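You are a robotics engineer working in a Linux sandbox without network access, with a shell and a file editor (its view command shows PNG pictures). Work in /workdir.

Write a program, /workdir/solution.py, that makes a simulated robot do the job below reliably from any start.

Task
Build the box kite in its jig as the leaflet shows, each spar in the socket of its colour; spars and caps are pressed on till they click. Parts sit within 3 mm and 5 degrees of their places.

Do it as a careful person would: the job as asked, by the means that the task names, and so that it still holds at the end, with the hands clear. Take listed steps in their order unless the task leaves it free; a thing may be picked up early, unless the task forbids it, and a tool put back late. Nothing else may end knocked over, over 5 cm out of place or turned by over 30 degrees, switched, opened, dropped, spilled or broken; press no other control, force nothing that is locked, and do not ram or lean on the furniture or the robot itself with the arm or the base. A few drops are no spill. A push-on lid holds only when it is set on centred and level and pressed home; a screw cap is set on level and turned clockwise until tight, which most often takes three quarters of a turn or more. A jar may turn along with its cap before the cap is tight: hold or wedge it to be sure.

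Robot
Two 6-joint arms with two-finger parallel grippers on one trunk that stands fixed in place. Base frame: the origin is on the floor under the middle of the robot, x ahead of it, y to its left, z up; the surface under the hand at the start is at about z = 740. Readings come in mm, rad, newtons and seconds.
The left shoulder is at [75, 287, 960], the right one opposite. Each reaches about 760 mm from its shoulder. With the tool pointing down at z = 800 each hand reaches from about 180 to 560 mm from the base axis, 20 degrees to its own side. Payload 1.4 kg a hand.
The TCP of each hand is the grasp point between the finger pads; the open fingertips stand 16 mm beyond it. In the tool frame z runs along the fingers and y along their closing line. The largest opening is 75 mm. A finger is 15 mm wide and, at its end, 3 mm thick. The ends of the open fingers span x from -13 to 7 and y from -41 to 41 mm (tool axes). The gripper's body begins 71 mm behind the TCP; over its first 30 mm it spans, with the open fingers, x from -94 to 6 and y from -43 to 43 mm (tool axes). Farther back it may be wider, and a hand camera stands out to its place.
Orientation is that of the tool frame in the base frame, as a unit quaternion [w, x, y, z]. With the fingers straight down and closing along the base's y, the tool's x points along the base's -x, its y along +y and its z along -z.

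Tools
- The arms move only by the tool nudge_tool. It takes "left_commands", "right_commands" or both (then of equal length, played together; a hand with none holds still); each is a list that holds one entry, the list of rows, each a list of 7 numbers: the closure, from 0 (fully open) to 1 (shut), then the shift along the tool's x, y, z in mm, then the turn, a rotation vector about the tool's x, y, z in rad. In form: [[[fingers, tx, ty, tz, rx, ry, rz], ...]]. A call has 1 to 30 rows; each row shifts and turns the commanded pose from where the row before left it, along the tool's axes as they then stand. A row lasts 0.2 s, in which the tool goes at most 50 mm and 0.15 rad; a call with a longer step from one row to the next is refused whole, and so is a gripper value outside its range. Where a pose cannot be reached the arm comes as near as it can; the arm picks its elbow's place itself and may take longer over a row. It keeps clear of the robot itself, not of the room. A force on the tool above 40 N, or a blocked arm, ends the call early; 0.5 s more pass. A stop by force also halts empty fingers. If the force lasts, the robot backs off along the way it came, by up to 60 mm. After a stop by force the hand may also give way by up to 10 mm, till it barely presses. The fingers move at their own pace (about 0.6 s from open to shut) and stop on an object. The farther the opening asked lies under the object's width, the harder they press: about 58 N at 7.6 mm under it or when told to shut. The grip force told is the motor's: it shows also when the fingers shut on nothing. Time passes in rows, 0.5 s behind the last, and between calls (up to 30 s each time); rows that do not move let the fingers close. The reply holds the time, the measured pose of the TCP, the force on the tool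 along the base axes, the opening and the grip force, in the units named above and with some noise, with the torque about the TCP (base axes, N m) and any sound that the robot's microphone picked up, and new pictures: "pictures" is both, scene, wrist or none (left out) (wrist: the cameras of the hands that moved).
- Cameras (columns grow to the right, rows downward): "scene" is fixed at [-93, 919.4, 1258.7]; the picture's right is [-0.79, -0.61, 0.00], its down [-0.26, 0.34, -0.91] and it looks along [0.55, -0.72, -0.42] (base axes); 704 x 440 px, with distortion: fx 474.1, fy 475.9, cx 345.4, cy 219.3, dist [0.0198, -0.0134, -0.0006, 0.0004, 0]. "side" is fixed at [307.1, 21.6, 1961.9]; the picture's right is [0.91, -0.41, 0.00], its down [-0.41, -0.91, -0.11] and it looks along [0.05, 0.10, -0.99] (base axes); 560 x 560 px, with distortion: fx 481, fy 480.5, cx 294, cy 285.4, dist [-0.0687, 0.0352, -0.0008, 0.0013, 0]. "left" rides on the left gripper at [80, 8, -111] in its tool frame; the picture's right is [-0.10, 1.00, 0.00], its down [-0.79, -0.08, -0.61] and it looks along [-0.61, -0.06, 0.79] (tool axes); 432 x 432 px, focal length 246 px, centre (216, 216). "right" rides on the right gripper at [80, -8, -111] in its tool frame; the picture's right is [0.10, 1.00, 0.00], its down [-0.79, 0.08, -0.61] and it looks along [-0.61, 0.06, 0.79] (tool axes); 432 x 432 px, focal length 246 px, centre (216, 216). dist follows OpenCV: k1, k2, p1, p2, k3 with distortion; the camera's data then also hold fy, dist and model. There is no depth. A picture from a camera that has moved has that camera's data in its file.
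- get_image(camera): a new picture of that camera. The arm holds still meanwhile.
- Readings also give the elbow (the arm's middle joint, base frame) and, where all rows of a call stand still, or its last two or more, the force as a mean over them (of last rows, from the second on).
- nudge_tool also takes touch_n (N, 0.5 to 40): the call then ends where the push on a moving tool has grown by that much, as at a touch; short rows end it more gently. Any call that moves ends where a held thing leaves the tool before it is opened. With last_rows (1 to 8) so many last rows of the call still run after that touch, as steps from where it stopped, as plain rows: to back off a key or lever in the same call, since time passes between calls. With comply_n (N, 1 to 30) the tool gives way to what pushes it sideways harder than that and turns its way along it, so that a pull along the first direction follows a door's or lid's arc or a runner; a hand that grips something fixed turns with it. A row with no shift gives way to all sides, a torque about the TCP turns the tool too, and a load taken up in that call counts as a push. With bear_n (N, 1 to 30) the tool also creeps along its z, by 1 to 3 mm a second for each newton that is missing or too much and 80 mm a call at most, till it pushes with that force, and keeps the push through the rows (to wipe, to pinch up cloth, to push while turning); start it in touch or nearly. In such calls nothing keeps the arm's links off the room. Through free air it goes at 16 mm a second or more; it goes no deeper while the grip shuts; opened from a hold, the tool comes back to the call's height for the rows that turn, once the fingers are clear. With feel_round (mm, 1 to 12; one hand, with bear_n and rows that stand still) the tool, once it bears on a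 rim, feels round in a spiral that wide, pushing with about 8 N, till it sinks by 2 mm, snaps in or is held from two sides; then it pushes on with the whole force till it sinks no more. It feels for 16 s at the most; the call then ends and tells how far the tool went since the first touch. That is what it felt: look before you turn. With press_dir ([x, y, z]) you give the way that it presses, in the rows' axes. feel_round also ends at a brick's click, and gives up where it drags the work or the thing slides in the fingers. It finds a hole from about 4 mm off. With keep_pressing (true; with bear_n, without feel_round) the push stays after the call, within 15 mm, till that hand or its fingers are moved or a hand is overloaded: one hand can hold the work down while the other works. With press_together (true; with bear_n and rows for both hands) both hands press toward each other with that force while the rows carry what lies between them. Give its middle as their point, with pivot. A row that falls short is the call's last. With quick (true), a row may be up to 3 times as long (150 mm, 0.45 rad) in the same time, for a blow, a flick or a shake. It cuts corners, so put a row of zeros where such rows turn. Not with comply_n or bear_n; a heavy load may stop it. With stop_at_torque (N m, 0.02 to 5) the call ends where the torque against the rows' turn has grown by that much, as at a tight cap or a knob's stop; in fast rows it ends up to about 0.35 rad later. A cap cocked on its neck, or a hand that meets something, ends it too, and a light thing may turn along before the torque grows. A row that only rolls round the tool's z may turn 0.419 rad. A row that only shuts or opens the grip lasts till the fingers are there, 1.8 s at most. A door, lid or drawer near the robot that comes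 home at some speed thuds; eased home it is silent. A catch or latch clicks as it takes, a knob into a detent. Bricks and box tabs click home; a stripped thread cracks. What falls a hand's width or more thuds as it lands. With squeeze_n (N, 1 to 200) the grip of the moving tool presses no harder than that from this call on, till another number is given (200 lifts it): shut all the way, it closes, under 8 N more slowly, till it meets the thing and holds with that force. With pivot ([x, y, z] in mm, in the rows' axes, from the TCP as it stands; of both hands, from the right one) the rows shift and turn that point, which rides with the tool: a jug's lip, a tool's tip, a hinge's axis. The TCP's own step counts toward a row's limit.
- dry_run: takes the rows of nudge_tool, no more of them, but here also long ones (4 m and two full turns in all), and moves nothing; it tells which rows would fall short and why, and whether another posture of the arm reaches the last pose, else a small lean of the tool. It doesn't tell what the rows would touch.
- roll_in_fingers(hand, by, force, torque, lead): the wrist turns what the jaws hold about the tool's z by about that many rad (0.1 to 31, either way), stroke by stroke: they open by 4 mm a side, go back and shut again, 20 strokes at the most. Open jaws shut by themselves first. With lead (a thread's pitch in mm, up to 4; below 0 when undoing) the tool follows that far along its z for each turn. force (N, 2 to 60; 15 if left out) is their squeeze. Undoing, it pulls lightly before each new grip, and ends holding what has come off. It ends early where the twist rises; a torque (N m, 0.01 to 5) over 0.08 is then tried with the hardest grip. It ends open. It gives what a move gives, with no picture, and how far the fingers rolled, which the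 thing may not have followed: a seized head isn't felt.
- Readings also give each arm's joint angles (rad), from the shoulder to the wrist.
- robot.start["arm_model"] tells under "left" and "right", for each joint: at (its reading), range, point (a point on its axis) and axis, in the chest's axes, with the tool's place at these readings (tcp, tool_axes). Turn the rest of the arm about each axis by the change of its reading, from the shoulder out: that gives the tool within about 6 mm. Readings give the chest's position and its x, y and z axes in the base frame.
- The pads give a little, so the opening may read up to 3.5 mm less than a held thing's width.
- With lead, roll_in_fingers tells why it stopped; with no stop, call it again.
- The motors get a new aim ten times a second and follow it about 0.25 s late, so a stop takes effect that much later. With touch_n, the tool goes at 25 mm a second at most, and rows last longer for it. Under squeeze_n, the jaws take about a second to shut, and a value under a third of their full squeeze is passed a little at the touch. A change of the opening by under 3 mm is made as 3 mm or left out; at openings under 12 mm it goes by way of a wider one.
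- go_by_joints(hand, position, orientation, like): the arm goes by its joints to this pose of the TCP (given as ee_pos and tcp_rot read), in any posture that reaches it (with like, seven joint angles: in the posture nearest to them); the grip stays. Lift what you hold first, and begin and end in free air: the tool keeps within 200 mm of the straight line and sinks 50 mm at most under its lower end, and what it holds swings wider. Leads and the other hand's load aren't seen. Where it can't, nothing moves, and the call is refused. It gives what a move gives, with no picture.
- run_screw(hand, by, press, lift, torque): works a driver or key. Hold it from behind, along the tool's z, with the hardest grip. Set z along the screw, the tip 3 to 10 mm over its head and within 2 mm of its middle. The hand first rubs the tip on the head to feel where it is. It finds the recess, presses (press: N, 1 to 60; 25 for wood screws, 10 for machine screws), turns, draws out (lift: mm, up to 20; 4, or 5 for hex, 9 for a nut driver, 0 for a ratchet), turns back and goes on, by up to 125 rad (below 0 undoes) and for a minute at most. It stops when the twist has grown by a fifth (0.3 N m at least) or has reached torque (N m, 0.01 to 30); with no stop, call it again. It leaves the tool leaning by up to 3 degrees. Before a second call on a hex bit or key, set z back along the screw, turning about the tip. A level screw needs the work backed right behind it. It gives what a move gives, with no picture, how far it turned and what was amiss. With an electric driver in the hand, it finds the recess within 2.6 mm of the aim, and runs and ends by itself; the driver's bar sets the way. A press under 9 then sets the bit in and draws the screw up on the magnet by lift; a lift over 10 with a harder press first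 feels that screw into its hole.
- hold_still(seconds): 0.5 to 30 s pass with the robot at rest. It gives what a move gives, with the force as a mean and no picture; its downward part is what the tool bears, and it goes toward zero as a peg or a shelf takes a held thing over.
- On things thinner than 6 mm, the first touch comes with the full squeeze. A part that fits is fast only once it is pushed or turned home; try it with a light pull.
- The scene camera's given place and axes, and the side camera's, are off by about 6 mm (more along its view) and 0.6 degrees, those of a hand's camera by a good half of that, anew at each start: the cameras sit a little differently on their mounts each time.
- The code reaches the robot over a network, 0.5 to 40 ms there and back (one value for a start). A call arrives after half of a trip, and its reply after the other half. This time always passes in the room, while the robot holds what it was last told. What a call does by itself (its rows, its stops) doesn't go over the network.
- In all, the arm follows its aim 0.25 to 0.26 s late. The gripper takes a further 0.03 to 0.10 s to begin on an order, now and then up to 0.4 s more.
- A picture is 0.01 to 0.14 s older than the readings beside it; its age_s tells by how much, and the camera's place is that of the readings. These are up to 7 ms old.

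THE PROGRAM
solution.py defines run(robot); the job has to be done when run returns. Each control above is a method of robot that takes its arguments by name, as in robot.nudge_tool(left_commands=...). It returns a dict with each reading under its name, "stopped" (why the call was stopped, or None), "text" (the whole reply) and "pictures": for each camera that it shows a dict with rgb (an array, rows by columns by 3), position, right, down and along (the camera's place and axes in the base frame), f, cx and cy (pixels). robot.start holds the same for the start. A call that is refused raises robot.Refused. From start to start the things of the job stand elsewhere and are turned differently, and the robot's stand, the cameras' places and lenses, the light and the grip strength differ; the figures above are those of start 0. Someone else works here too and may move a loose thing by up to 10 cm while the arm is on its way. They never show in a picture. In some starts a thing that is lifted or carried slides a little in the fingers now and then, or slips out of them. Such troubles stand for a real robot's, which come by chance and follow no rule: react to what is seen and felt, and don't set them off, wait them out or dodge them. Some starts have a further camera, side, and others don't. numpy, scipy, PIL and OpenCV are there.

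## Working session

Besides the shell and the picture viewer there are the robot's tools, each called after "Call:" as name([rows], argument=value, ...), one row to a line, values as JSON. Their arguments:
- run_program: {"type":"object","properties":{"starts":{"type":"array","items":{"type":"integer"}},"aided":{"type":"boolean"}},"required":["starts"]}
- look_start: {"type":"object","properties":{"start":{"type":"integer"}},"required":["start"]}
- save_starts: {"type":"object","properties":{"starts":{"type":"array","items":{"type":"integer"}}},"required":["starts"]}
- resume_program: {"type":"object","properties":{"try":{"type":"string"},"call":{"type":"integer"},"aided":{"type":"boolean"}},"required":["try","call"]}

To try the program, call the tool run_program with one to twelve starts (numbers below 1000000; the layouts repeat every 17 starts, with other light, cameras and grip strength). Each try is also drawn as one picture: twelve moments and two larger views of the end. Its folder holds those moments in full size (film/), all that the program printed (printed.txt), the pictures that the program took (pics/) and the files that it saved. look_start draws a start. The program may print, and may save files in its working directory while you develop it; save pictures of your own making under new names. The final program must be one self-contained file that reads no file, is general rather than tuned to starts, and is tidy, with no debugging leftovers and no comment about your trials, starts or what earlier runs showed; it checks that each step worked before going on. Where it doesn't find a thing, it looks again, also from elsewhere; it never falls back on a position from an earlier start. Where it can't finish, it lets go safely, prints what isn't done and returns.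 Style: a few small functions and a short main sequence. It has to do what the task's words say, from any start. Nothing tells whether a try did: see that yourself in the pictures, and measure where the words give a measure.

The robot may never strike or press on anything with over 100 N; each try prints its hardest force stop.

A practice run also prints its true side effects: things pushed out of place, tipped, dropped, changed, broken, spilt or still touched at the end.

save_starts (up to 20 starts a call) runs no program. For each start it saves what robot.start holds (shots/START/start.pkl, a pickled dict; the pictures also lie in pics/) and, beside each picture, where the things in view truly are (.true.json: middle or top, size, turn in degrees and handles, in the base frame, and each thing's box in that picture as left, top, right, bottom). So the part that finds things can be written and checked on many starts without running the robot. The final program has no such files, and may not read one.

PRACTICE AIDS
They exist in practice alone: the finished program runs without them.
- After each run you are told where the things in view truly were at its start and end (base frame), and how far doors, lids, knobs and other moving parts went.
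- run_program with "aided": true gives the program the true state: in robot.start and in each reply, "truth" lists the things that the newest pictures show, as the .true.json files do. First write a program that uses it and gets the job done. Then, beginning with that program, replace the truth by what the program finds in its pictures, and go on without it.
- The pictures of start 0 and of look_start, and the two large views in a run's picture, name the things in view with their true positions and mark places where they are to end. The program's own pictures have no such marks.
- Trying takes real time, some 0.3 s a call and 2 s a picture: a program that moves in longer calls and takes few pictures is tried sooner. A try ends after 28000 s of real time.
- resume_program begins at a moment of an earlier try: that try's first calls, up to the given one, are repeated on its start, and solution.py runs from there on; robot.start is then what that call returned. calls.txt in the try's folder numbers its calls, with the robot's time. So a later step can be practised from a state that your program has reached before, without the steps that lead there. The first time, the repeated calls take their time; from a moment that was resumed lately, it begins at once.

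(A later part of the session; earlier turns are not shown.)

```bash
cd /workdir && ps aux | grep -c "p1.py" ; ps aux | grep "p1.py" | head; wc -l src/*; cat src/75_planning* src/90_main*
```

```text
1
agent    23842  0.0  0.0   4320  2632 ?        S    00:00   0:00 grep p1.py
  134 src/10_poses.py
  106 src/20_solids.py
  108 src/30_shapes.py
  139 src/40_seeing.py
   91 src/45_search.py
  152 src/50_arm.py
  176 src/60_bench.py
   99 src/65_calibrate.py
  108 src/70_find.py
  220 src/75_planning.py
  246 src/80_handling.py
  152 src/90_main.py
 1731 total
# ---------------------------------------------------------------- choosing how to hold a part

SPAR_TOP = HEIGHTS['spar'] - SOCKET_DEPTH
OPENINGS = {'spar': 30.0, 'cell': 24.0, 'tube': 34.0, 'cross': 30.0, 'cap': 38.0}
WIDTHS = {'spar': 7.4, 'cell': 1.2, 'tube': 13.6, 'cross': 10.0, 'cap': 15.1}
LIFTS = {'spar': 64.0, 'cell': 30.0, 'tube': 42.0, 'cross': 30.0, 'cap': 25.0}
HOVER, THREADED, STAND_OFF = 35.0, 20.0, 45.0
EASY, HARD = 2.0, 4.5                                          # costs of picking up a cap
NEAR = 560.0                                                   # from a shoulder; caps lying farther are fetched early
TIGHT = 100.0                                                  # the cost of a move that may be finished but not planned
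# the point on the part (x, y, z), the hand's heading and lean there, how far that point lies beyond the TCP
GRIPS = {
    'spar': (0, 0, (246, 220, 190, 150), 0, np.radians(range(20, 121, 10)), (4, 10)),
    'cell': (65, (-25, 0, 25), 60, (-np.pi / 2, np.pi / 2), np.radians(range(-20, 61, 10)), 4),
    'tube': (0, 0, 50, 0, np.radians(range(0, 121, 10)), 8),
    'cross': ((30, 45), 0, 8, (0, np.pi), np.radians(range(-20, 46, 5)), 9),
    'cap': (0, 0, 11, 0, np.radians(range(0, 131, 10)), 9),
    'rake': (65, (-45, -35, -20, 0, 20, 35, 45), 66, (-np.pi / 2, np.pi / 2), np.radians(range(30, 81, 10)), 6)}
Plan = collections.namedtuple('Plan', 'cost arm part hold seat')


def grips(part, use=None):
    """The tool's poses, in the part's frame, with which the part can be put on or put to another use."""
    x, y, z, heading, lean, depth = grid(*GRIPS[use or part.kind])
    holds = (turn('z', np.pi / 4 * (part.kind == 'cross')) @ shift(x, y, z) @ turn('z', heading)
             @ turn('y', np.pi - lean) @ shift(z=-depth))
    balls, body = finger_balls(WIDTHS[part.kind]), part.at(np.eye(4))
    return holds[[(body.distance(apply(hold, balls[:, :3]), 10) - balls[:, 3]).min() > -2 for hold in holds]]


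def symmetries(part):
    """The turns that leave a part as it is."""
    return turn('z', QUARTERS if part.kind in FRAMES else np.radians(range(0, 360, 10)))


def run_in(part, seat):
    """How far a part goes from its first touch to its seat."""
    return SOCKET_DEPTH if part.kind == 'spar' else SPAR_TOP - seat[2, 3]


def awkwardness(bench, arm, stages, gap, things):
    """How near each of many moves comes to joint limits and things; infinite if it can't be made.

    The stages are arrays of tool poses, one for each stage of the moves.
    """
    joints, room = arm.reach(np.array(stages))
    costs = (np.clip(1 - room / 0.25, 0, 1)**2 + 3 * np.maximum(BENT - joints[..., 2], 0)).max(0)
    costs += np.select([room.min(0) < -0.01, room.min(0) < 0.03], [np.inf, TIGHT])
    for stage in joints:
        left = np.isfinite(costs)
        if left.any():
            gaps = bench.clearance(arm, stage[left], gap, things)
            costs[left] += ((np.clip(1 - gaps / 15, 0, 1)**2).sum(0)
                            + np.select([gaps.min(0) < -3, gaps.min(0) < -0.5], [np.inf, TIGHT]))
    return costs


def pick_costs(bench, arm, part, tools, things):
    """The cost of coming to each of the tool poses with open fingers and of lifting the part from there."""
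    stages = [tools, tools @ shift(z=-STAND_OFF / 2), tools @ shift(z=-STAND_OFF)]
    others = [thing for thing in things if thing is not part]
    failures = sum(np.exp(-norm((tools - failed) * (2, 2, 2, 0.03), axis=(-2, -1))**2) for failed in part.failed_picks)
    return (awkwardness(bench, arm, stages, OPENINGS[part.kind], things) + failures
            + awkwardness(bench, arm, [shift(z=LIFTS[part.kind]) @ tools], OPENINGS[part.kind], others))


def place_costs(bench, arm, part, seat, holds):
    """For each symmetry and hold, the cost of putting a part on, and how far over its seat it is let go."""
    tools = bench.jig.pose @ seat @ symmetries(part)[:, None] @ holds
    gap, things, way = OPENINGS[part.kind], bench.scene([part]), run_in(part, seat)
    entering = awkwardness(bench, arm, [shift(z=way + HOVER) @ tools, shift(z=way) @ tools], gap, things)
    entering += np.arccos(-tools[..., 2, 2].clip(-1, 1)) * (part.kind in ('spar', 'cap'))
    best, slides = np.full(entering.shape, np.inf), np.zeros(entering.shape)
    for slide in [*np.arange(way - THREADED, 10, -15), 0]:
        going, costs = np.isfinite(entering), entering + slide / 30
        lowered = shift(z=slide) @ tools[going]
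        costs[going] += awkwardness(bench, arm, [lowered, lowered @ shift(z=-STAND_OFF)], gap, things)
        entering[np.isinf(costs)] = np.inf
        best, slides = np.minimum(best, costs), np.where(costs < best, slide, slides)
    return best, slides


def free_seats(bench, part, height):
    """The places at this height over the sockets where a part may still go."""
    spots = ([CORNERS[part.colour]] if part.kind == 'spar' else CORNERS.values() if part.kind in ('tube', 'cap')
             else [(0, 0)])
    taken = [tuple(place(each.seat)) for each in bench.parts if each.seat is not None]
    return [shift(x, y, height) for x, y in spots if (x, y, height) not in taken]


def cheapest(plans):
    return min((plan for plan in plans if plan.cost < TIGHT / 2), key=lambda plan: plan.cost, default=None)


def cost_of(plan):
    return plan.cost if plan else TIGHT


def best_plan(bench, parts, height):
    """The least awkward way to take one of the parts straight to a seat, or None."""
    plans = []
    for arm, part in itertools.product(bench.arms, parts):
        holds = symmetries(part)[:, None] @ grips(part)
        picks = pick_costs(bench, arm, part, part.pose @ holds, bench.scene())
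        usable = np.flatnonzero(picks.min(0) < TIGHT)
        holds, picks = holds[picks.argmin(0)[usable], usable], picks.min(0)[usable]
        for seat in free_seats(bench, part, height) if len(usable) else []:
            costs = picks + place_costs(bench, arm, part, seat, holds)[0].min(0)
            costs -= norm(place(bench.jig.pose @ seat)[:2]) / 100             # far seats first
            plans.append(Plan(costs.min(), arm, part, holds[costs.argmin()], seat))
    return cheapest(plans)


def pinches(part):
    """The tool's poses, in the part's frame, with which the part can be picked up at all."""
    if part.kind in FRAMES:
        return np.concatenate(symmetries(part)[:, None] @ grips(part))
    if part.kind == 'cap':
        heading, lean, roll = np.radians(grid(range(0, 360, 5), range(-40, 61, 4), (-24, -12, 0, 12, 24)))
        return (inv(part.pose) @ shift(*part.middle) @ turn('z', heading) @ turn('y', np.pi - lean) @ turn('z', roll)
                @ shift(z=-10))
    spin, lean = np.radians(grid(range(0, 360, 10), range(0, 360, 10)))
    return shift(z=part.height / 2) @ turn('z', spin) @ turn('y', lean) @ shift(z=-10)


def any_pick(bench, parts, things):
    """The least awkward way to pick up one of the parts, if only to lay it elsewhere, or None."""
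    plans = []
    for arm, part in itertools.product(bench.arms, parts):
        holds = pinches(part)
        costs = pick_costs(bench, arm, part, part.pose @ holds, things)
        skew, slant = holds[:, 2, 1]**2, (part.pose @ holds)[:, 2, :2]**2
        costs += skew * (6.5 - 6 * skew) + slant @ (1, 8)
        plans.append(Plan(costs.min(), arm, part, holds[costs.argmin()], None))
    return cheapest(plans)


def release_pose(part, grip):
    """The pose, over the origin, in which a held part is best let go so as to lie on the table."""
    tilts = turn('y', np.radians([0] if part.kind in FRAMES else range(50, 131, 10)))
    poses = np.concatenate(tilts[:, None] @ symmetries(part)) @ shift(z=-part.height / 2)
    palm_and_camera = np.vstack([PALM_BALLS, limb(*LIMBS[-1][1:])[1]]) + (0, 0, 0, 6)
    tools, hand = poses @ inv(grip), np.vstack([finger_balls(OPENINGS[part.kind]), palm_and_camera])
    heights = -np.minimum(apply(poses, part.corners)[..., 2].min(1),
                          (apply(tools, hand[:, :3])[..., 2] - hand[:, 3]).min(1))
    best = (heights / 10 + tools[:, 2, 2] - 0.5 * poses[:, 2, 2]).argmin()
    return shift(z=TABLE_Z + 0.5 + heights[best]) @ poses[best]


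def better_place(bench, arm, things):
    """A pose on the table from which the held part can be taken from above and stood up; else where it came from."""
    part, (x, y, yaw) = arm.load, bench.random.uniform((230, -450, 0), (620, 560, 2 * np.pi), (20000, 3)).T
    spots, rest = shift(x, y) @ turn('z', yaw), release_pose(part, arm.grip)
    inland = bench.furniture['tabletop'].inland(apply(spots @ rest, list(itertools.product(*zip(part.low, part.high)))))
    spots = spots[inland.min(1) > (15 if part.kind in FRAMES else 40)]
    costs = pick_costs(bench, arm, part, spots @ rest @ inv(arm.grip), things)
    spots, costs = spots[costs < TIGHT][:800], costs[costs < TIGHT][:800]
    room = bench.part_clearance(part, spots @ rest, [thing for thing in things if thing is not TABLE])
    if not (room > 15).any():
        return part.taken_from
    tools = spots @ shift(z=TABLE_Z + 20) @ turn('y', np.pi - 0.8 * min(rest[2, 2], 0))
    again = [pick_costs(bench, each, part, tools @ turn('z', roll), things) + 3 * abs(roll) + (each.side == 'left')
             for each in bench.arms for roll in (0, -1.2, 1.2)]
    costs += np.minimum(np.min(again, 0), 10) + np.interp(room, (15, 16, 40), (TIGHT, 3, 0))
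    print('  better', len(spots), costs.min().round(2), np.min(again, 0)[costs.argmin()].round(2), st(spots[costs.argmin()]), st(rest))  # dev
    return spots[costs.argmin()] @ rest


def stretch(bench, points):
    """How far points lie from the nearer shoulder, seen from above."""
    return np.min([norm((points - place(arm.base))[..., :2], axis=-1) for arm in bench.arms], 0)


def rake_strokes(bench, cell, part):
    """Random free strokes of a cell set over a part: five poses of each, where the part ends, and the room left."""
    def spread():
        return bench.random.uniform(-1, 1, 250000)

    inside, drags = np.c_[spread(), spread()] * (50 - part.height / 2), np.c_[400 * spread(), 200 * spread()**3]
    drags[::2] = drags[::2, ::-1]
    starts = shift(*part.middle[:2], TABLE_Z) @ turn('z', np.pi * spread()) @ shift(*-inside.T)
    ends = place(starts @ shift(*np.clip(inside, drags - 55, drags + 55).T, part.high[0]))
    room = 25.0 * (stretch(bench, ends) < 680)
    ground = np.stack(grid(MAP_X, MAP_Y, TABLE_Z + 3), -1)
    free = np.min([thing.distance(ground, 35) for thing in bench.scene([cell, part, TABLE])], 0).reshape(len(MAP_X), -1)
    rim = np.concatenate(apply(symmetries(cell), [(70, 70, 0)] + [(66, y, 0) for y in range(-44, 45, 22)]))
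    for share in np.linspace(1, 0, 15):
        starts, ends, drags, room = (values[room > 7] for values in (starts, ends, drags, room))
        room = np.minimum(room, read_map(free, apply(starts @ shift(*(share * drags).T), rim)).min(1))
    starts, ends, drags, room = (values[room > 7][:3000] for values in (starts, ends, drags, room))
    return np.array([starts @ shift(*(share * drags).T) for share in np.linspace(0, 1, 5)]), ends, room


def rake_plan(bench, part, things, at_most):
    """How a loose cell can draw a part to where picking it up among the things costs at most so much; or None.

    The plan's seat is the cell's first and last pose on the table.
    """
    plans = []
    for cell in bench.loose('cell'):
        strokes, ends, room = rake_strokes(bench, cell, part)
        beyond = [shift(*ends.T) @ turn('z', np.arctan2(*(ends - place(arm.base)).T[1::-1])) @ shift(10)
                  for arm in bench.arms]
        worth = np.min([pick_costs(bench, arm, part, spots @ turn('y', np.pi - lean) @ shift(z=-10), things)
                        for arm, spots in zip(bench.arms, beyond) for lean in (0.2, 0.45, 0.6, 0.7, 0.8)], 0)
        worth[worth > at_most] = np.inf
        worth += np.interp(cell.distance(ends, 60), (15, 16, 60), (TIGHT, 3, 0)) - room / 6
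        worth += np.maximum(stretch(bench, ends) - 630, 0) / 10
        best = np.argsort(worth)[:min((worth < TIGHT / 2).sum(), 400)]
        poses = np.array([shift(z=HOVER) @ strokes[0, best], *strokes[:, best], shift(z=HOVER) @ strokes[-1, best]])
        holds = symmetries(cell)[:, None] @ grips(cell, 'rake')
        print('  rake', cell.name, len(ends), len(best))  # dev
        for arm in bench.arms if len(best) else []:
            picks = pick_costs(bench, arm, cell, cell.pose @ holds, bench.scene())
            for k in np.flatnonzero(picks.min(0) < TIGHT):
                costs = worth[best] + awkwardness(bench, arm, poses @ holds[0, k], 0, bench.scene([cell, part]))
                side = picks[:, k].argmin()
                stroke = poses[[1, -2], costs.argmin()] @ inv(symmetries(cell)[side])
                plans.append(Plan(costs.min() + picks[side, k], arm, cell, holds[side, k], stroke))
    return cheapest(plans)
# ---------------------------------------------------------------- the job

# the leaflet's steps: which parts, and how high over the sockets' mouths they sit
STEPS = [('spar', -SOCKET_DEPTH), ('red cell', 0.0), ('tube', 75.0), ('yellow cell', 135.0), ('cross', 210.0),
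         ('cap', 227.5)]


def search(bench):
    """Looks over the table anew and, for what is missing then, also from close by and from other sides."""
    views = survey(bench, scatter=1.0)
    take_stock(bench, views)
    if bench.missing() and all(part.kind != 'spar' for part in bench.missing()):
        for arm in bench.arms[::-1]:
            bench.park(bench.other(arm))
            for part in bench.missing()[:3]:
                x, y = bench.random.uniform((250, -400), (750, 300))
                if part.last_seen is not None:
                    x, y = bench.random.normal(part.last_seen[:2], 70 * part.searches)
                views += bench.observe(arm, np.array([x, y, TABLE_Z + 20]), 3, (250, 500), bench.parts + [bench.jig])
        take_stock(bench, views)
    for part in bench.missing():
        part.searches += 1


def account_for_parts(bench):
    """Searches till every part is found or has been searched for three times."""
    while any(part.searches < 3 for part in bench.missing()):
        search(bench)


def get_ready(bench):
    """Learns the arms' errors and finds everything on the table."""
    for arm in bench.arms:
        arm.rest()
    wide = survey(bench)
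    for arm in bench.arms:
        calibrate_camera(arm, wide)
    for off in (10, 5):
        calibrate_arms(bench, wide, off)
    take_stock(bench, wide)
    account_for_parts(bench)
    views = wide + [view for arm in bench.arms[::-1] for view in close_views(bench, arm, 8)]
    for off in (6, 3):
        calibrate_arms(bench, views, off)
    take_stock(bench, wide)
    mark('cal2', views)  # dev


def move_closer(bench, plan, things):
    """Lays a part where it is easy to take, clear of these things."""
    print('relocate', plan.part.name, plan.arm.side, round(plan.cost, 2), plan.part.middle.round())  # dev
    pick(bench, plan.arm, plan.part, plan.hold)
    lay_down(bench, plan.arm, better_place(bench, plan.arm, [thing for thing in things if thing is not plan.part]))


def secure(bench, part):
    """Brings a part nearer, if that can be done now and it would be hard to get at once the kite stands."""
    if part not in bench.loose():
        return True
    kite = Thing('kite', [block((-73, 73), (-73, 73), (0, 250))], bench.jig.pose)
    lasting = bench.scene(bench.loose()) + [kite]
    later = cost_of(any_pick(bench, [part], lasting + [part]))
    if later < TIGHT and (part.kind != 'cap' or (later < EASY and stretch(bench, part.middle) < NEAR)):
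        return True
    now = any_pick(bench, [part], bench.scene())
    print('  secure', part.name, part.middle.round(), round(cost_of(now), 1), round(later, 1))  # dev
    out_of_reach = part.kind == 'cap' and min(later, cost_of(now)) > HARD
    if out_of_reach and (plan := rake_plan(bench, part, lasting, later - 2.5)):
        print('rake', plan.part.name, plan.arm.side, round(plan.cost, 2))  # dev
        rake(bench, plan, part)
        mark('secure %d' % len(DEV['marks']))  # dev
    elif now and now.cost < later + 0.5:
        move_closer(bench, now, bench.scene() + [kite])
        mark('secure %d' % len(DEV['marks']))  # dev
    return True


def build_in(bench, name, height):
    """Does the next thing towards one of the leaflet's steps.  Tells whether the step is done."""
    if all(part.seat is not None for part in bench.parts if name in part.name):
        return True
    if plan := best_plan(bench, bench.loose(name), height):
        print(plan.part.name, plan.arm.side, round(plan.cost, 2), plan.part.middle.round(), place(plan.seat), place(plan.hold).round(), np.degrees(np.arccos(-plan.hold[2, 2])).round())  # dev
        pick(bench, plan.arm, plan.part, plan.hold)
        put_on(bench, plan.arm, plan.seat)
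        confirm(bench, plan.arm, plan.part)
    elif plan := any_pick(bench, bench.loose(name), bench.scene()):
        move_closer(bench, plan, bench.scene())
    else:
        assert not DEV.get('stuck'), 'no plan'; DEV['stuck'] = True  # dev
        search(bench)
        raise Trouble('no %s is within reach' % name)
    mark('%s %d' % (name, len(DEV['marks'])))  # dev
    return False


def free_hands(bench):
    """Lays down what a hand still holds after some trouble."""
    for arm in bench.arms:
        if arm.load and arm.gap > EMPTY:
            bench.park(bench.other(arm))
            lay_down(bench, arm, better_place(bench, arm, bench.scene([arm.load])))
        elif arm.load:
            arm.load.pose = arm.tool @ arm.grip
            arm.load.lose()
            arm.load = None


def persist(bench, step, *details):
    """Goes on with a step, through troubles, till it is done."""
    for _ in range(25):
        try:
            free_hands(bench)
            account_for_parts(bench)
            if step(bench, *details):
                return
        except Trouble as trouble:
            print('trying again:', trouble)
            DEV['troubles'] = DEV.get('troubles', 0) + 1; assert DEV['troubles'] < 14, 'troubles'  # dev
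    raise Trouble('too many tries have failed')


def build(bench):
    """Goes through the leaflet's steps; before each, the parts for later steps are kept within reach."""
    for name, height in STEPS:
        for part in 2 * sorted(bench.loose(), key=lambda part: part.middle[0]):
            if name not in part.name:
                persist(bench, secure, part)
        persist(bench, build_in, name, height)


def finish(bench):
    """Empties the hands, draws them back, and says what isn't done."""
    for act, detail in [(free_hands, bench)] + [(bench.park, arm) for arm in bench.arms]:
        with contextlib.suppress(Trouble, bench.robot.Refused):
            act(detail)
    for part in bench.parts:
        if part.seat is None:
            print('not done: a %s is not built in' % part.name)
        elif part.kind in CLICKING and not part.clicked:
            print('not done: a %s was not heard to click' % part.name)


def run(robot):
    bench = Bench(robot)
    try:
        get_ready(bench)
        build(bench)
    except (Trouble, robot.Refused) as trouble:
        print('giving up:', trouble)
    finally:
        finish(bench)
```

```bash
cd /workdir && cat src/80_handling*; cat dev/p1.py
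```

```text
# ---------------------------------------------------------------- handling a part

HARDEST_PRESS = 27                                             # N
CLICKING = ('spar', 'cap')


def approach(bench, arm, part, hold):
    """Brings the hand before a part and makes sure, from three sides, that it still lies as it did."""
    bench.park(bench.other(arm))
    tool, unturned = part.pose @ hold @ shift(z=-STAND_OFF), shift(*-part.middle) @ part.pose
    views = bench.observe(arm, place(part.pose @ hold), 2, (190, 400), [part], [place(tool @ arm.mount)])
    arm.fingers(OPENINGS[part.kind])
    arm.rest()
    bench.travel(arm, arm.reach(tool)[0])
    views.append(bench.look(arm))
    p0 = part.pose  # dev
    locate(bench, part, views, 10.0)
    print('  relook', len(views), (place(part.pose @ hold) - place(p0 @ hold)).round(1), st(inv(p0) @ part.pose)[3:], round(part.support, 2), part.sighted, end=' ')  # dev
    overall, strictness = part.support, 0.85**min(len(part.failed_picks) - 1, 2)
    fit([(part, shift(*part.middle), (0.7, 0.7, 0.7, 0.003, 0.003, 0.003))], views[-1:], bench.scene(), 4, 0.3)
    print((place(part.pose @ hold) - place(p0 @ hold)).round(1), round(part.support, 2), part.sighted)  # dev
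    if overall < 0.53 * strictness or (part.support < 0.4 * strictness**3 and part.sighted > 15):
        part.lose()
        raise Trouble('the %s is not seen in its place' % part.name)
    poses = np.array([part.pose, shift(*part.middle) @ unturned])      # the fingers turn a cap a little as they shut
    costs = pick_costs(bench, arm, part, poses @ hold, bench.scene()) + (0, 0.2 if part.kind == 'cap' else np.inf)
    if norm(as_step(inv(tool) @ part.pose @ hold)[3:]) > 0.3 or np.isinf(costs.min()):
        raise Trouble('the %s lies otherwise than it seemed' % part.name)
    if costs.argmin(): print('  unturned', costs)  # dev
    part.pose = poses[costs.argmin()]


def take_hold(arm, part, hold):
    """Shuts the fingers on the part before them.  Tells whether they hold it as they should."""
    for attempt in range(2):
        tool = part.pose @ hold
        arm.home_in(tool, tool[:3, 2], (0, 0, 0), 2.2, 7.5)
        print('  at', st(inv(arm.tool) @ tool), end=' ')  # dev
        early = arm.tool[2, 3] - tool[2, 3]
        if attempt or early < 3 or part.middle[2] > SOCKET_Z:
            break
        part.pose = shift(z=min(early, 5)) @ part.pose         # the fingertips have felt how high the table is
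    if norm(place(arm.tool) - place(tool)) > 6.5:
        return False
    arm.fingers(0)
    print('gap', arm.gap, st(inv(arm.tool) @ tool), end=' ')  # dev
    arm.grip = shift(y=-(inv(arm.tool) @ tool)[1, 3]) @ inv(arm.tool) @ part.pose
    return max(WIDTHS[part.kind] - 4, EMPTY) < arm.gap < WIDTHS[part.kind] + 1.5 + 14 * abs(hold[2, 1])


def draw_out(arm, part):
    """Lifts the gripped part; upright if it stands, or it would jam in its stand.  Tells whether it came freely."""
    waist, axis = shift(*apply(part.pose, (0, 0, 24))[0]), part.pose[:3, 2]
    righting = from_step([0, 0, 0, *np.cross(axis, (0, 0, 1)) * (axis[2] > 0.97)])
    arm.load, tool = part, waist @ righting @ inv(waist) @ part.pose @ inv(arm.grip)
    for height in np.linspace(0, LIFTS[part.kind], 5):
        arm.move(shift(z=height) @ tool, 4)
        print('%.0f' % (tool[2, 3] + height - arm.tool[2, 3]), end=' ')  # dev
        if arm.tool[2, 3] < tool[2, 3] + height - 14:
            arm.move(tool, 4)
            return False
    print('lifted', arm.gap)  # dev
    return True


def let_go(arm, part, tool):
    """Opens the fingers gently and draws the hand back from this pose, or else up."""
    arm.load = None
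    for wider in (4, 4, OPEN, OPEN):
        if arm.gap < OPENINGS[part.kind] - 3:
            with contextlib.suppress(Stopped):
                arm.fingers(min(arm.gap + wider, OPENINGS[part.kind]))
    try:
        arm.move(tool @ shift(z=-STAND_OFF), 5)
    except NoWay:
        arm.move(shift(z=STAND_OFF) @ tool, 5)


def pick(bench, arm, part, hold):
    """Grips a part and lifts it."""
    part.failed_picks.append(part.pose @ hold)
    approach(bench, arm, part, hold)
    tool, part.taken_from = part.pose @ hold, part.pose
    if not (take_hold(arm, part, hold) and draw_out(arm, part)):
        part.lose()
        let_go(arm, part, tool)
        raise Trouble('the %s did not come as it should' % part.name)
    part.failed_picks.clear()


def slides_in_hand(arm):
    """The held part's pose as believed, and others into which it may have slid or turned between the pads."""
    part, pads = arm.load, arm.tool @ shift(z=9)
    angles = np.array([0, -1, 1, -2, 2, -3, 3]) * min(25 / max(part.high - part.low), np.pi / 3)
    turned = pads @ turn('y', angles) @ inv(pads) @ arm.tool @ arm.grip
    return [*turned, *shift(z=[-22, -11, 11]) @ turned[0]]


def kite_round(bench, height):
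    """What is built round this height over the sockets, as one thing; and the scene with that thing in it."""
    built = [bench.jig] + [part for part in bench.parts if part.seat is not None]
    solids = [Solid(apply(inv(bench.jig.pose) @ thing.pose, solid.corners), solid.material)
              for thing in built for solid in thing.solids]
    near = Thing('kite', [solid for solid in solids if abs(solid.middle[2] - height) < 75], bench.jig.pose)
    rest = [Thing('kite', [solid], near.pose) for solid in solids if solid not in near.solids]
    return near, bench.scene(built) + [near] + rest


def sight_load(bench, arm, entry, trust):
    """Measures, with both cameras, how the part sits in the hand.  Gives the jig's pose as seen beside it, or None."""
    part, other, point = arm.load, bench.other(arm), place(bench.jig.pose @ entry) + (0, 0, 9)
    views = [bench.look(arm)]
    views += bench.observe(other, point, 2, (200, 460), [part], [place(views[0].camera)])
    bench.park(other)
    near, scene = kite_round(bench, entry[2, 3])
    doubts = [(part, arm.tool, (3, 1.5, 3, 0.015, 0.04 + 2 / part.height * (part.kind not in FRAMES), 0.015)),
              (near, near.pose @ entry, (2, 2, 1, 0.003, 0.003, 0.008))]
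    best_fit(part, slides_in_hand(arm), lambda: fit(doubts[:1], views, scene, reach=10, slack=1.0), trust)
    fit(doubts, views, scene, reach=8, slack=1.0)
    print('  sight', len(views), 'grip', st(inv(arm.tool) @ part.pose @ inv(arm.grip)), round(part.support, 2), part.sighted, 'kite', st(inv(bench.jig.pose @ entry) @ near.pose @ entry), round(near.support, 2), near.sighted, 'rel', st(inv(near.pose @ entry) @ part.pose), 'true', true_rel(bench, part, entry))  # dev
    if len(views) < 3 or min(part.support, near.support) < 0.4:
        return None
    arm.grip = inv(arm.tool) @ part.pose
    return near.pose


def push(arm, force):
    """Pushes down, ever harder, till something clicks or the force is reached.  Tells how far over its aim it ends."""
    aim, off = place(link_poses(arm.base, arm.aim)[-1]), np.full(3, np.inf)
    with contextlib.suppress(Stopped):
        for now in [*range(3, force, 3), force]:
            arm.follow([arm.aim] * 4, np.outer(np.linspace(max(now - 3, 0), now, 5)[1:], (0, 0, -1)))
            off = place(arm.tool) - aim
            if arm.clicked or norm(off[:2]) > 12:
                break
        print('  push', now, arm.clicked, off.round(1), arm.reply[arm.side + '_wrist_force'], arm.gap)  # dev
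        arm.follow([arm.aim] * (now // 2 + 2), np.outer(eased(now, 0, now // 2 + 2), (0, 0, -1)))
    return off[2]


def enter(arm, tool, depth):
    """Lines the held part up at the tool pose in which it first touches, and lowers it.  Tells whether it went in."""
    ends = [(x, y, 0) for x, y in CORNERS.values()] if arm.load.kind in FRAMES else (0, 0, 0)
    if arm.home_in(shift(z=3) @ tool, (0, 0, -1), apply(arm.grip, ends), 1.1, 15) > 3.5:
        return False
    arm.follow(arm.line(shift(z=-depth) @ tool, 1.5))
    print('  in', (place(arm.tool) - place(tool)).round(1))  # dev
    return arm.tool[2, 3] - tool[2, 3] < -depth / 2 or push(arm, 4) < depth / 2 - 2


def send_home(arm, first, last, depth):
    """Takes the held part down between these tool poses and presses it if it clicks.  Tells whether to let go."""
    clicking, entered = arm.load.kind in CLICKING, False
    with contextlib.suppress(Trouble):
        entered = enter(arm, first, depth)
        if entered:
            arm.follow(arm.line(last, 5))
            print('  down', (place(arm.tool) - place(last)).round(1))  # dev
        for _ in range(3):
            if entered and clicking and not arm.clicked:
                push(arm, HARDEST_PRESS)
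    return arm.gap < EMPTY or (arm.clicked if clicking else entered)


def put_on(bench, arm, seat):
    """Takes the held part to its seat and lets go of it there."""
    part, way, arm.clicked = arm.load, run_in(arm.load, seat), False
    for attempt in range(6):
        costs, slides = place_costs(bench, arm, part, seat, inv(arm.grip)[None])
        if np.isinf(costs.min()):
            break
        entry = shift(z=way) @ seat @ symmetries(part)[costs.argmin()]
        planned = bench.jig.pose @ entry @ inv(arm.grip)
        bench.travel(arm, arm.reach(shift(z=HOVER) @ planned)[0])
        arm.move(shift(z=20) @ planned, 4)
        jig = sight_load(bench, arm, entry, 0.1 / (1 + attempt))
        if jig is not None:
            first = jig @ entry @ inv(arm.grip)
            last = shift(z=slides.ravel()[costs.argmin()] - way) @ first
            if norm(as_step(inv(planned) @ first)[3:]) < 0.15 and send_home(arm, first, last, min(way, THREADED)):
                part.clicked, part.seat, part.pose = arm.clicked, seat, bench.jig.pose @ seat
                return let_go(arm, part, last)
        arm.move(shift(z=HOVER + planned[2, 3] - arm.tool[2, 3]) @ arm.tool, 4)
    raise Trouble('the %s does not go on' % part.name)


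def confirm(bench, arm, part):
    """Looks whether a part sits in its seat, unless it was heard to click there."""
    if part.clicked:
        return
    for eye in (arm, bench.other(arm), arm):
        bench.park(bench.other(eye))
        seen = part.at(part.pose)
        views = bench.observe(eye, part.middle, 2, (220, 450), [part] + bench.parts[:4])
        if views:
            fit([(seen, shift(*part.middle), (1.5, 1.5, 3, 0.005, 0.005, 0.01))], views, bench.scene([part]), reach=6)
            print('  confirm', len(views), (seen.middle - part.middle).round(1), round(seen.support, 2), seen.sighted, true_rel(bench, part, 0))  # dev
            if seen.support > 0.4 and norm(seen.middle - part.middle) < 6:
                return
    part.lose()
    raise Trouble('the %s is not seen in its seat' % part.name)


def inspect(bench, arm, part):
    """Looks closely at how a part has come to lie."""
    bench.park(bench.other(arm))
    views = bench.observe(arm, part.middle, 3, (190, 400), [part])
    locate(bench, part, views)
    if part.support < 0.6:
        part.lose()
        find_loose_parts(bench, views, [part.kind] * bool(views))
    if part.pose is not None: print('  inspect', len(views), round(part.support, 2), part.middle.round(1), np.degrees([np.arccos(part.pose[2, 2]), np.arctan2(part.pose[1, 2], part.pose[0, 2])]).round(), true_rel(bench, part, 0))  # dev


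def lower_to(bench, arm, pose):
    """Brings the held part down to a resting pose.  Gives the tool's pose there."""
    tool, lift = pose @ inv(arm.grip), LIFTS[arm.load.kind]
    bench.travel(arm, arm.reach(shift(z=lift) @ tool)[0])
    arm.home_in(shift(z=lift - 12) @ tool, (0, 0, -1), place(arm.grip), 1.5, 15)
    arm.move(tool, 2)
    print('  lowered', (place(arm.tool) - place(tool)).round(1))  # dev
    if arm.tool[2, 3] > tool[2, 3] + 14:
        arm.move(shift(z=lift) @ tool, 4)
        raise Trouble('the %s does not come down' % arm.load.name)
    return tool


def lay_down(bench, arm, pose):
    """Lays the held part on the table."""
    part, tool = arm.load, lower_to(bench, arm, pose)
    part.pose = pose
    let_go(arm, part, tool)
    inspect(bench, arm, part)


def rake(bench, plan, part):
    """Sets a cell over the part, draws it along the table, and puts the cell back."""
    arm, (first, last) = plan.arm, shift(z=-1) @ plan.seat
    pick(bench, arm, plan.part, plan.hold)
    home = shift(z=-LIFTS['cell']) @ arm.tool @ arm.grip
    lower_to(bench, arm, first)
    for pose in (last, shift(z=HOVER) @ last):
        print('  raking', st(arm.tool @ arm.grip)); bench.look(arm); tr('cell'); tr('end cap')  # dev
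        arm.follow(arm.line(pose @ inv(arm.grip), 3))
    part.lose()
    lay_down(bench, arm, home)
# planning-only simulation with random caps:  p1.py first last
import os;os.environ['OMP_NUM_THREADS']=os.environ['OPENBLAS_NUM_THREADS']='1'
import lib,builtins,io
from m1 import *
G=vars(lib);LOG=[]
exec(compile(''.join(l for l in open('/workdir/src/90_main.py') if 'assert' not in l),'90','exec'),G)
G.update(DEV=dict(marks={}),mark=lambda *a:0,st=st,print=lambda *a,**k:LOG.append(' '.join(map(str,a))))
RUNS={int(r.split('start')[1])%17:r[8:] for r in sorted(glob.glob('../runs/03[89]_*'))}
def lying(x,y,yaw,tilt=np.pi/2): return shift(x,y,748.5)@turn('z',yaw)@turn('y',tilt)@shift(z=-10.5)
def pick(b,arm,part,hold): arm.load,arm.grip,part.taken_from=part,inv(hold),part.pose
def put_on(b,arm,seat): p=arm.load;arm.load=None;p.seat,p.pose,p.clicked=seat,b.jig.pose@seat,True
def lay_down(b,arm,pose):
    p=arm.load;arm.load=None;p.pose=pose
    if p.kind=='cap': p.pose=lying(*p.middle[:2],np.arctan2(pose[1,2],pose[0,2]))
def rake(b,plan,part):
    f,l=plan.seat;loc=apply(inv(l),part.middle)[0];loc[:2]=loc[:2].clip(-55,55)
    part.pose=lying(*apply(l,loc)[0][:2],b.random.uniform(0,6.28));LOG.append('raked to %s'%part.middle.round())
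def search(b): raise KeyError('stuck')
G.update(pick=pick,put_on=put_on,confirm=lambda *a:0,lay_down=lay_down,rake=rake,search=search)
def make(seed):
    rs=np.random.default_rng(seed);b=Bench(Fake(START));M=pickle.load(open('/workdir/runs/%s/marks.pkl'%RUNS[seed%17],'rb'));load_bench(b,M['cal2']['bench'])
    if seed<17: return b
    caps=b.loose('cap');jx,jy=b.jig.pose[:2,3]
    for c in caps: c.pose=None
    for c in caps:
        while True:
            x,y=rs.uniform((jx-205,jy-420),(jx+295,jy+150));P=lying(x,y,rs.uniform(0,6.28),np.radians(rs.choice([88,123])))
            if norm([x-75,abs(y)-287,211])<760 and b.part_clearance(c,P[None],b.scene([TABLE,SHELF]))[0]>18: c.pose=P;break
    return b
if __name__=='__main__':
  for seed in eval(sys.argv[1]):
    b=make(seed);LOG.clear();t=time.time();c0=[c.middle[:2].round().astype(int).tolist() for c in b.loose('cap')]
    try: G['build'](b);res='ok'
    except (KeyError,Trouble) as e: res='FAIL %s %s'%(e,[(p.name,p.middle.round().tolist()) for p in b.loose()][:4])
    open('/tmp/p1_%d.log'%seed,'w').write('\n'.join(LOG))
    builtins.print(seed,seed%17,c0,'rakes',sum(l.startswith('raked') for l in LOG),'moves',sum(l.startswith('reloc') for l in LOG),'%.0fs'%(time.time()-t),res,flush=True)
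```

```bash
cd /workdir && for s in 52 56 19; do echo == $s; grep -v "^  secure" /tmp/p1_$s.log | tail -32 | cut -c1-200; done
```

```text
== 52
relocate cap right 0.56 [369.  53. 748.]
  better 375 0.89 0.36 [369.2  60.2   0.    0.    0.  123.9] [-10.5   0.  748.    0.   90.    0. ]
relocate cap right 0.56 [369.  60. 748.]
  better 385 0.89 0.36 [368.8  65.    0.    0.    0.  129.6] [-10.5   0.  748.    0.   90.    0. ]
relocate cap right 0.56 [369.  65. 748.]
  better 382 0.89 0.36 [363.8  51.    0.    0.    0.  130.7] [-10.5   0.  748.    0.   90.    0. ]
relocate cap right 0.56 [364.  51. 748.]
  better 420 0.89 0.36 [376.7  62.4   0.    0.    0.  126.7] [-10.5   0.  748.    0.   90.    0. ]
relocate cap right 0.56 [377.  62. 748.]
  better 392 0.89 0.36 [373.   57.5   0.    0.    0.  124.5] [-10.5   0.  748.    0.   90.    0. ]
relocate cap right 0.56 [373.  58. 748.]
  better 391 0.89 0.36 [375.9  39.6   0.    0.    0.  144. ] [-10.5   0.  748.    0.   90.    0. ]
relocate cap right 0.56 [376.  40. 748.]
  better 393 0.89 0.36 [369.1  49.5   0.    0.    0.  112.7] [-10.5   0.  748.    0.   90.    0. ]
relocate cap right 0.56 [369.  49. 748.]
  better 384 0.89 0.36 [370.2  44.    0.    0.    0.  140.3] [-10.5   0.  748.    0.   90.    0. ]
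relocate cap right 0.56 [370.  44. 748.]
  better 406 0.89 0.36 [370.2  67.3   0.    0.    0.  126.3] [-10.5   0.  748.    0.   90.    0. ]
relocate cap right 0.56 [370.  67. 748.]
  better 411 0.89 0.36 [366.2  44.3   0.    0.    0.  120.6] [-10.5   0.  748.    0.   90.    0. ]
relocate cap right 0.56 [366.  44. 748.]
  better 389 0.89 0.36 [363.   56.1   0.    0.    0.  113.5] [-10.5   0.  748.    0.   90.    0. ]
relocate cap right 0.56 [363.  56. 748.]
  better 397 1.22 0.42 [ 364.8 -263.8    0.    -0.    -0.  -102.7] [-10.5   0.  748.    0.   90.    0. ]
relocate cap right 0.56 [ 365. -264.  748.]
  better 388 1.93 1.09 [ 359.4 -274.1    0.    -0.    -0.   -96. ] [-10.5   0.  748.    0.   90.    0. ]
relocate cap right 0.56 [ 359. -274.  748.]
  better 397 1.75 0.36 [ 366.1 -261.9    0.     0.     0.    68. ] [-10.5   0.  748.    0.   90.    0. ]
relocate cap right 0.56 [ 366. -262.  748.]
  better 390 0.89 0.36 [ 365.3 -262.5    0.     0.     0.    24.4] [-10.5   0.  748.    0.   90.    0. ]
relocate cap right 0.56 [ 365. -262.  748.]
  better 383 0.89 0.36 [375.1  42.8   0.    0.    0.  124.2] [-10.5   0.  748.    0.   90.    0. ]
== 56
tube left -4.94 [ 432. -131.  780.] [65. 65. 75.] [-7. -1. 53.] 70.0
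tube right -4.54 [ 437. -175.  780.] [ 65. -65.  75.] [-6.  3. 54.] 60.0
tube left -3.69 [ 442. -218.  780.] [-65.  65.  75.] [-7.  1. 53.] 70.0
tube left -3.52 [ 447. -262.  780.] [-65. -65.  75.] [-7.  1. 53.] 70.0
yellow cell left -4.27 [536. 265. 778.] [  0.   0. 135.] [22. 65. 63.] 40.0
cross left -3.63 [497. 457. 748.] [  0.   0. 210.] [-24. -24.  16.] 30.0
cap right -3.26 [325. -59. 748.] [ 65.  -65.  227.5] [-8.  0. 16.] 60.0
cap right -2.06 [ 314. -288.  748.] [-65.   65.  227.5] [-8.  0. 14.] 70.0
relocate cap right 0.67 [ 541. -125.  748.]
  better 800 1.09 0.41 [311.4 -55.2   0.    0.    0.  111. ] [-10.3   0.  750.5   0.  100.    0. ]
cap right -2.05 [311. -55. 748.] [-65.  -65.  227.5] [-8.  0. 16.] 60.0
relocate cap right 0.72 [ 536. -220.  748.]
  better 544 1.05 0.36 [ 514.5 -174.9    0.     0.     0.   107.1] [-10.5   0.  748.4   0.   90.    0. ]
relocate cap right 0.56 [ 515. -175.  748.]
  better 777 0.89 0.36 [322.4  72.3   0.    0.    0.  109.3] [-10.5   0.  748.    0.   90.    0. ]
relocate cap right 0.56 [322.  72. 748.]
  better 760 0.89 0.36 [ 522.9 -134.3    0.     0.     0.    84.6] [-10.5   0.  748.    0.   90.    0. ]
relocate cap right 0.56 [ 523. -134.  748.]
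  better 778 0.89 0.36 [310.8  24.5   0.    0.    0.  115.2] [-10.5   0.  748.    0.   90.    0. ]
relocate cap right 0.56 [311.  25. 748.]
  better 800 0.89 0.36 [ 535.9 -248.9    0.     0.     0.   -47.3] [-10.5   0.  748.    0.   90.    0. ]
relocate cap right 0.56 [ 536. -249.  748.]
  better 800 0.89 0.36 [312.7  73.5   0.    0.    0.  100.8] [-10.5   0.  748.    0.   90.    0. ]
relocate cap right 0.56 [313.  74. 748.]
  better 800 0.89 0.36 [314.6 105.2   0.    0.    0.  108. ] [-10.5   0.  748.    0.   90.    0. ]
relocate cap right 0.56 [315. 105. 748.]
  better 800 0.89 0.36 [324.7 -12.7   0.    0.    0.  147.9] [-10.5   0.  748.    0.   90.    0. ]
relocate cap right 0.56 [325. -13. 748.]
  better 752 0.89 0.36 [ 552.6 -250.4    0.     0.     0.   -84.9] [-10.5   0.  748.    0.   90.    0. ]
relocate cap right 0.56 [ 553. -250.  748.]
  better 800 0.89 0.36 [312.  -45.4   0.    0.    0.  124.8] [-10.5   0.  748.    0.   90.    0. ]
cap right -1.96 [312. -45. 748.] [ 65.   65.  227.5] [-8.  0. 16.] 60.0
== 19
relocate cap right 0.79 [259.  84. 748.]
  better 53 1.96 0.78 [ 461.  -170.9    0.     0.     0.   105.2] [-10.3   0.  750.5   0.  100.    0. ]
relocate cap right 0.95 [298. 116. 748.]
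  better 682 0.99 0.36 [ 472.5 -245.9    0.     0.     0.   -59.6] [-10.5   0.  748.    0.   90.    0. ]
blue spar right -3.89 [ 583. -117.  876.] [ 65.   65.  -17.5] [ -9.   2. 251.] 60.0
green spar left -3.72 [617. -35. 876.] [ 65.  -65.  -17.5] [ -7.   4. 195.] 60.0
red spar right -2.65 [600. -76. 875.] [-65.   65.  -17.5] [ -9.  -2. 251.] 60.0
yellow spar right -2.63 [ 567. -156.  875.] [-65.  -65.  -17.5] [ -6.  -2. 228.] 40.0
red cell left 0.05 [392. 270. 778.] [0. 0. 0.] [65.  2. 63.] 30.0
tube left -4.19 [ 368. -100.  779.] [65. 65. 75.] [-5.  4. 54.] 60.0
tube right -3.87 [ 369. -144.  779.] [ 65. -65.  75.] [-6.  3. 54.] 60.0
tube left -2.98 [ 369. -188.  780.] [-65.  65.  75.] [-3.  6. 54.] 60.0
tube left -2.75 [ 369. -232.  779.] [-65. -65.  75.] [-3.  6. 54.] 60.0
yellow cell left -3.89 [582. 280. 777.] [  0.   0. 135.] [ 65. -22.  63.] 40.0
cross left -3.1 [460. 468. 748.] [  0.   0. 210.] [-24.  24.  16.] 25.0
cap right -2.59 [ 461. -171.  748.] [ 65.  -65.  227.5] [-9.  0. 13.] 80.0
cap right -1.46 [ 473. -246.  748.] [-65.   65.  227.5] [-9.  0. 11.] 90.0
relocate cap right 0.57 [ 432. -116.  748.]
  better 142 1.38 0.42 [ 441.9 -137.4    0.     0.     0.   107.1] [-10.5   0.  748.6   0.   90.    0. ]
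cap right -1.13 [ 442. -137.  748.] [-65.  -65.  227.5] [-9.  0. 11.] 90.0
relocate cap right 0.68 [484. -87. 748.]
  better 800 1.1 0.41 [ 458.8 -220.1    0.     0.     0.   -33.3] [-10.3   0.  750.6   0.  100.    0. ]
relocate cap right 0.56 [ 459. -220.  748.]
  better 800 0.89 0.36 [ 450.  -248.1    0.     0.     0.   -87.2] [-10.5   0.  748.    0.   90.    0. ]
relocate cap right 0.56 [ 450. -248.  748.]
  better 800 0.89 0.36 [ 456.2 -285.8    0.     0.     0.    22.6] [-10.5   0.  748.    0.   90.    0. ]
relocate cap right 0.56 [ 456. -286.  748.]
  better 800 0.89 0.36 [ 449.3 -281.6    0.     0.     0.    86.5] [-10.5   0.  748.    0.   90.    0. ]
cap right -1.7 [ 449. -282.  748.] [ 65.   65.  227.5] [-8.  0. 16.] 60.0
```

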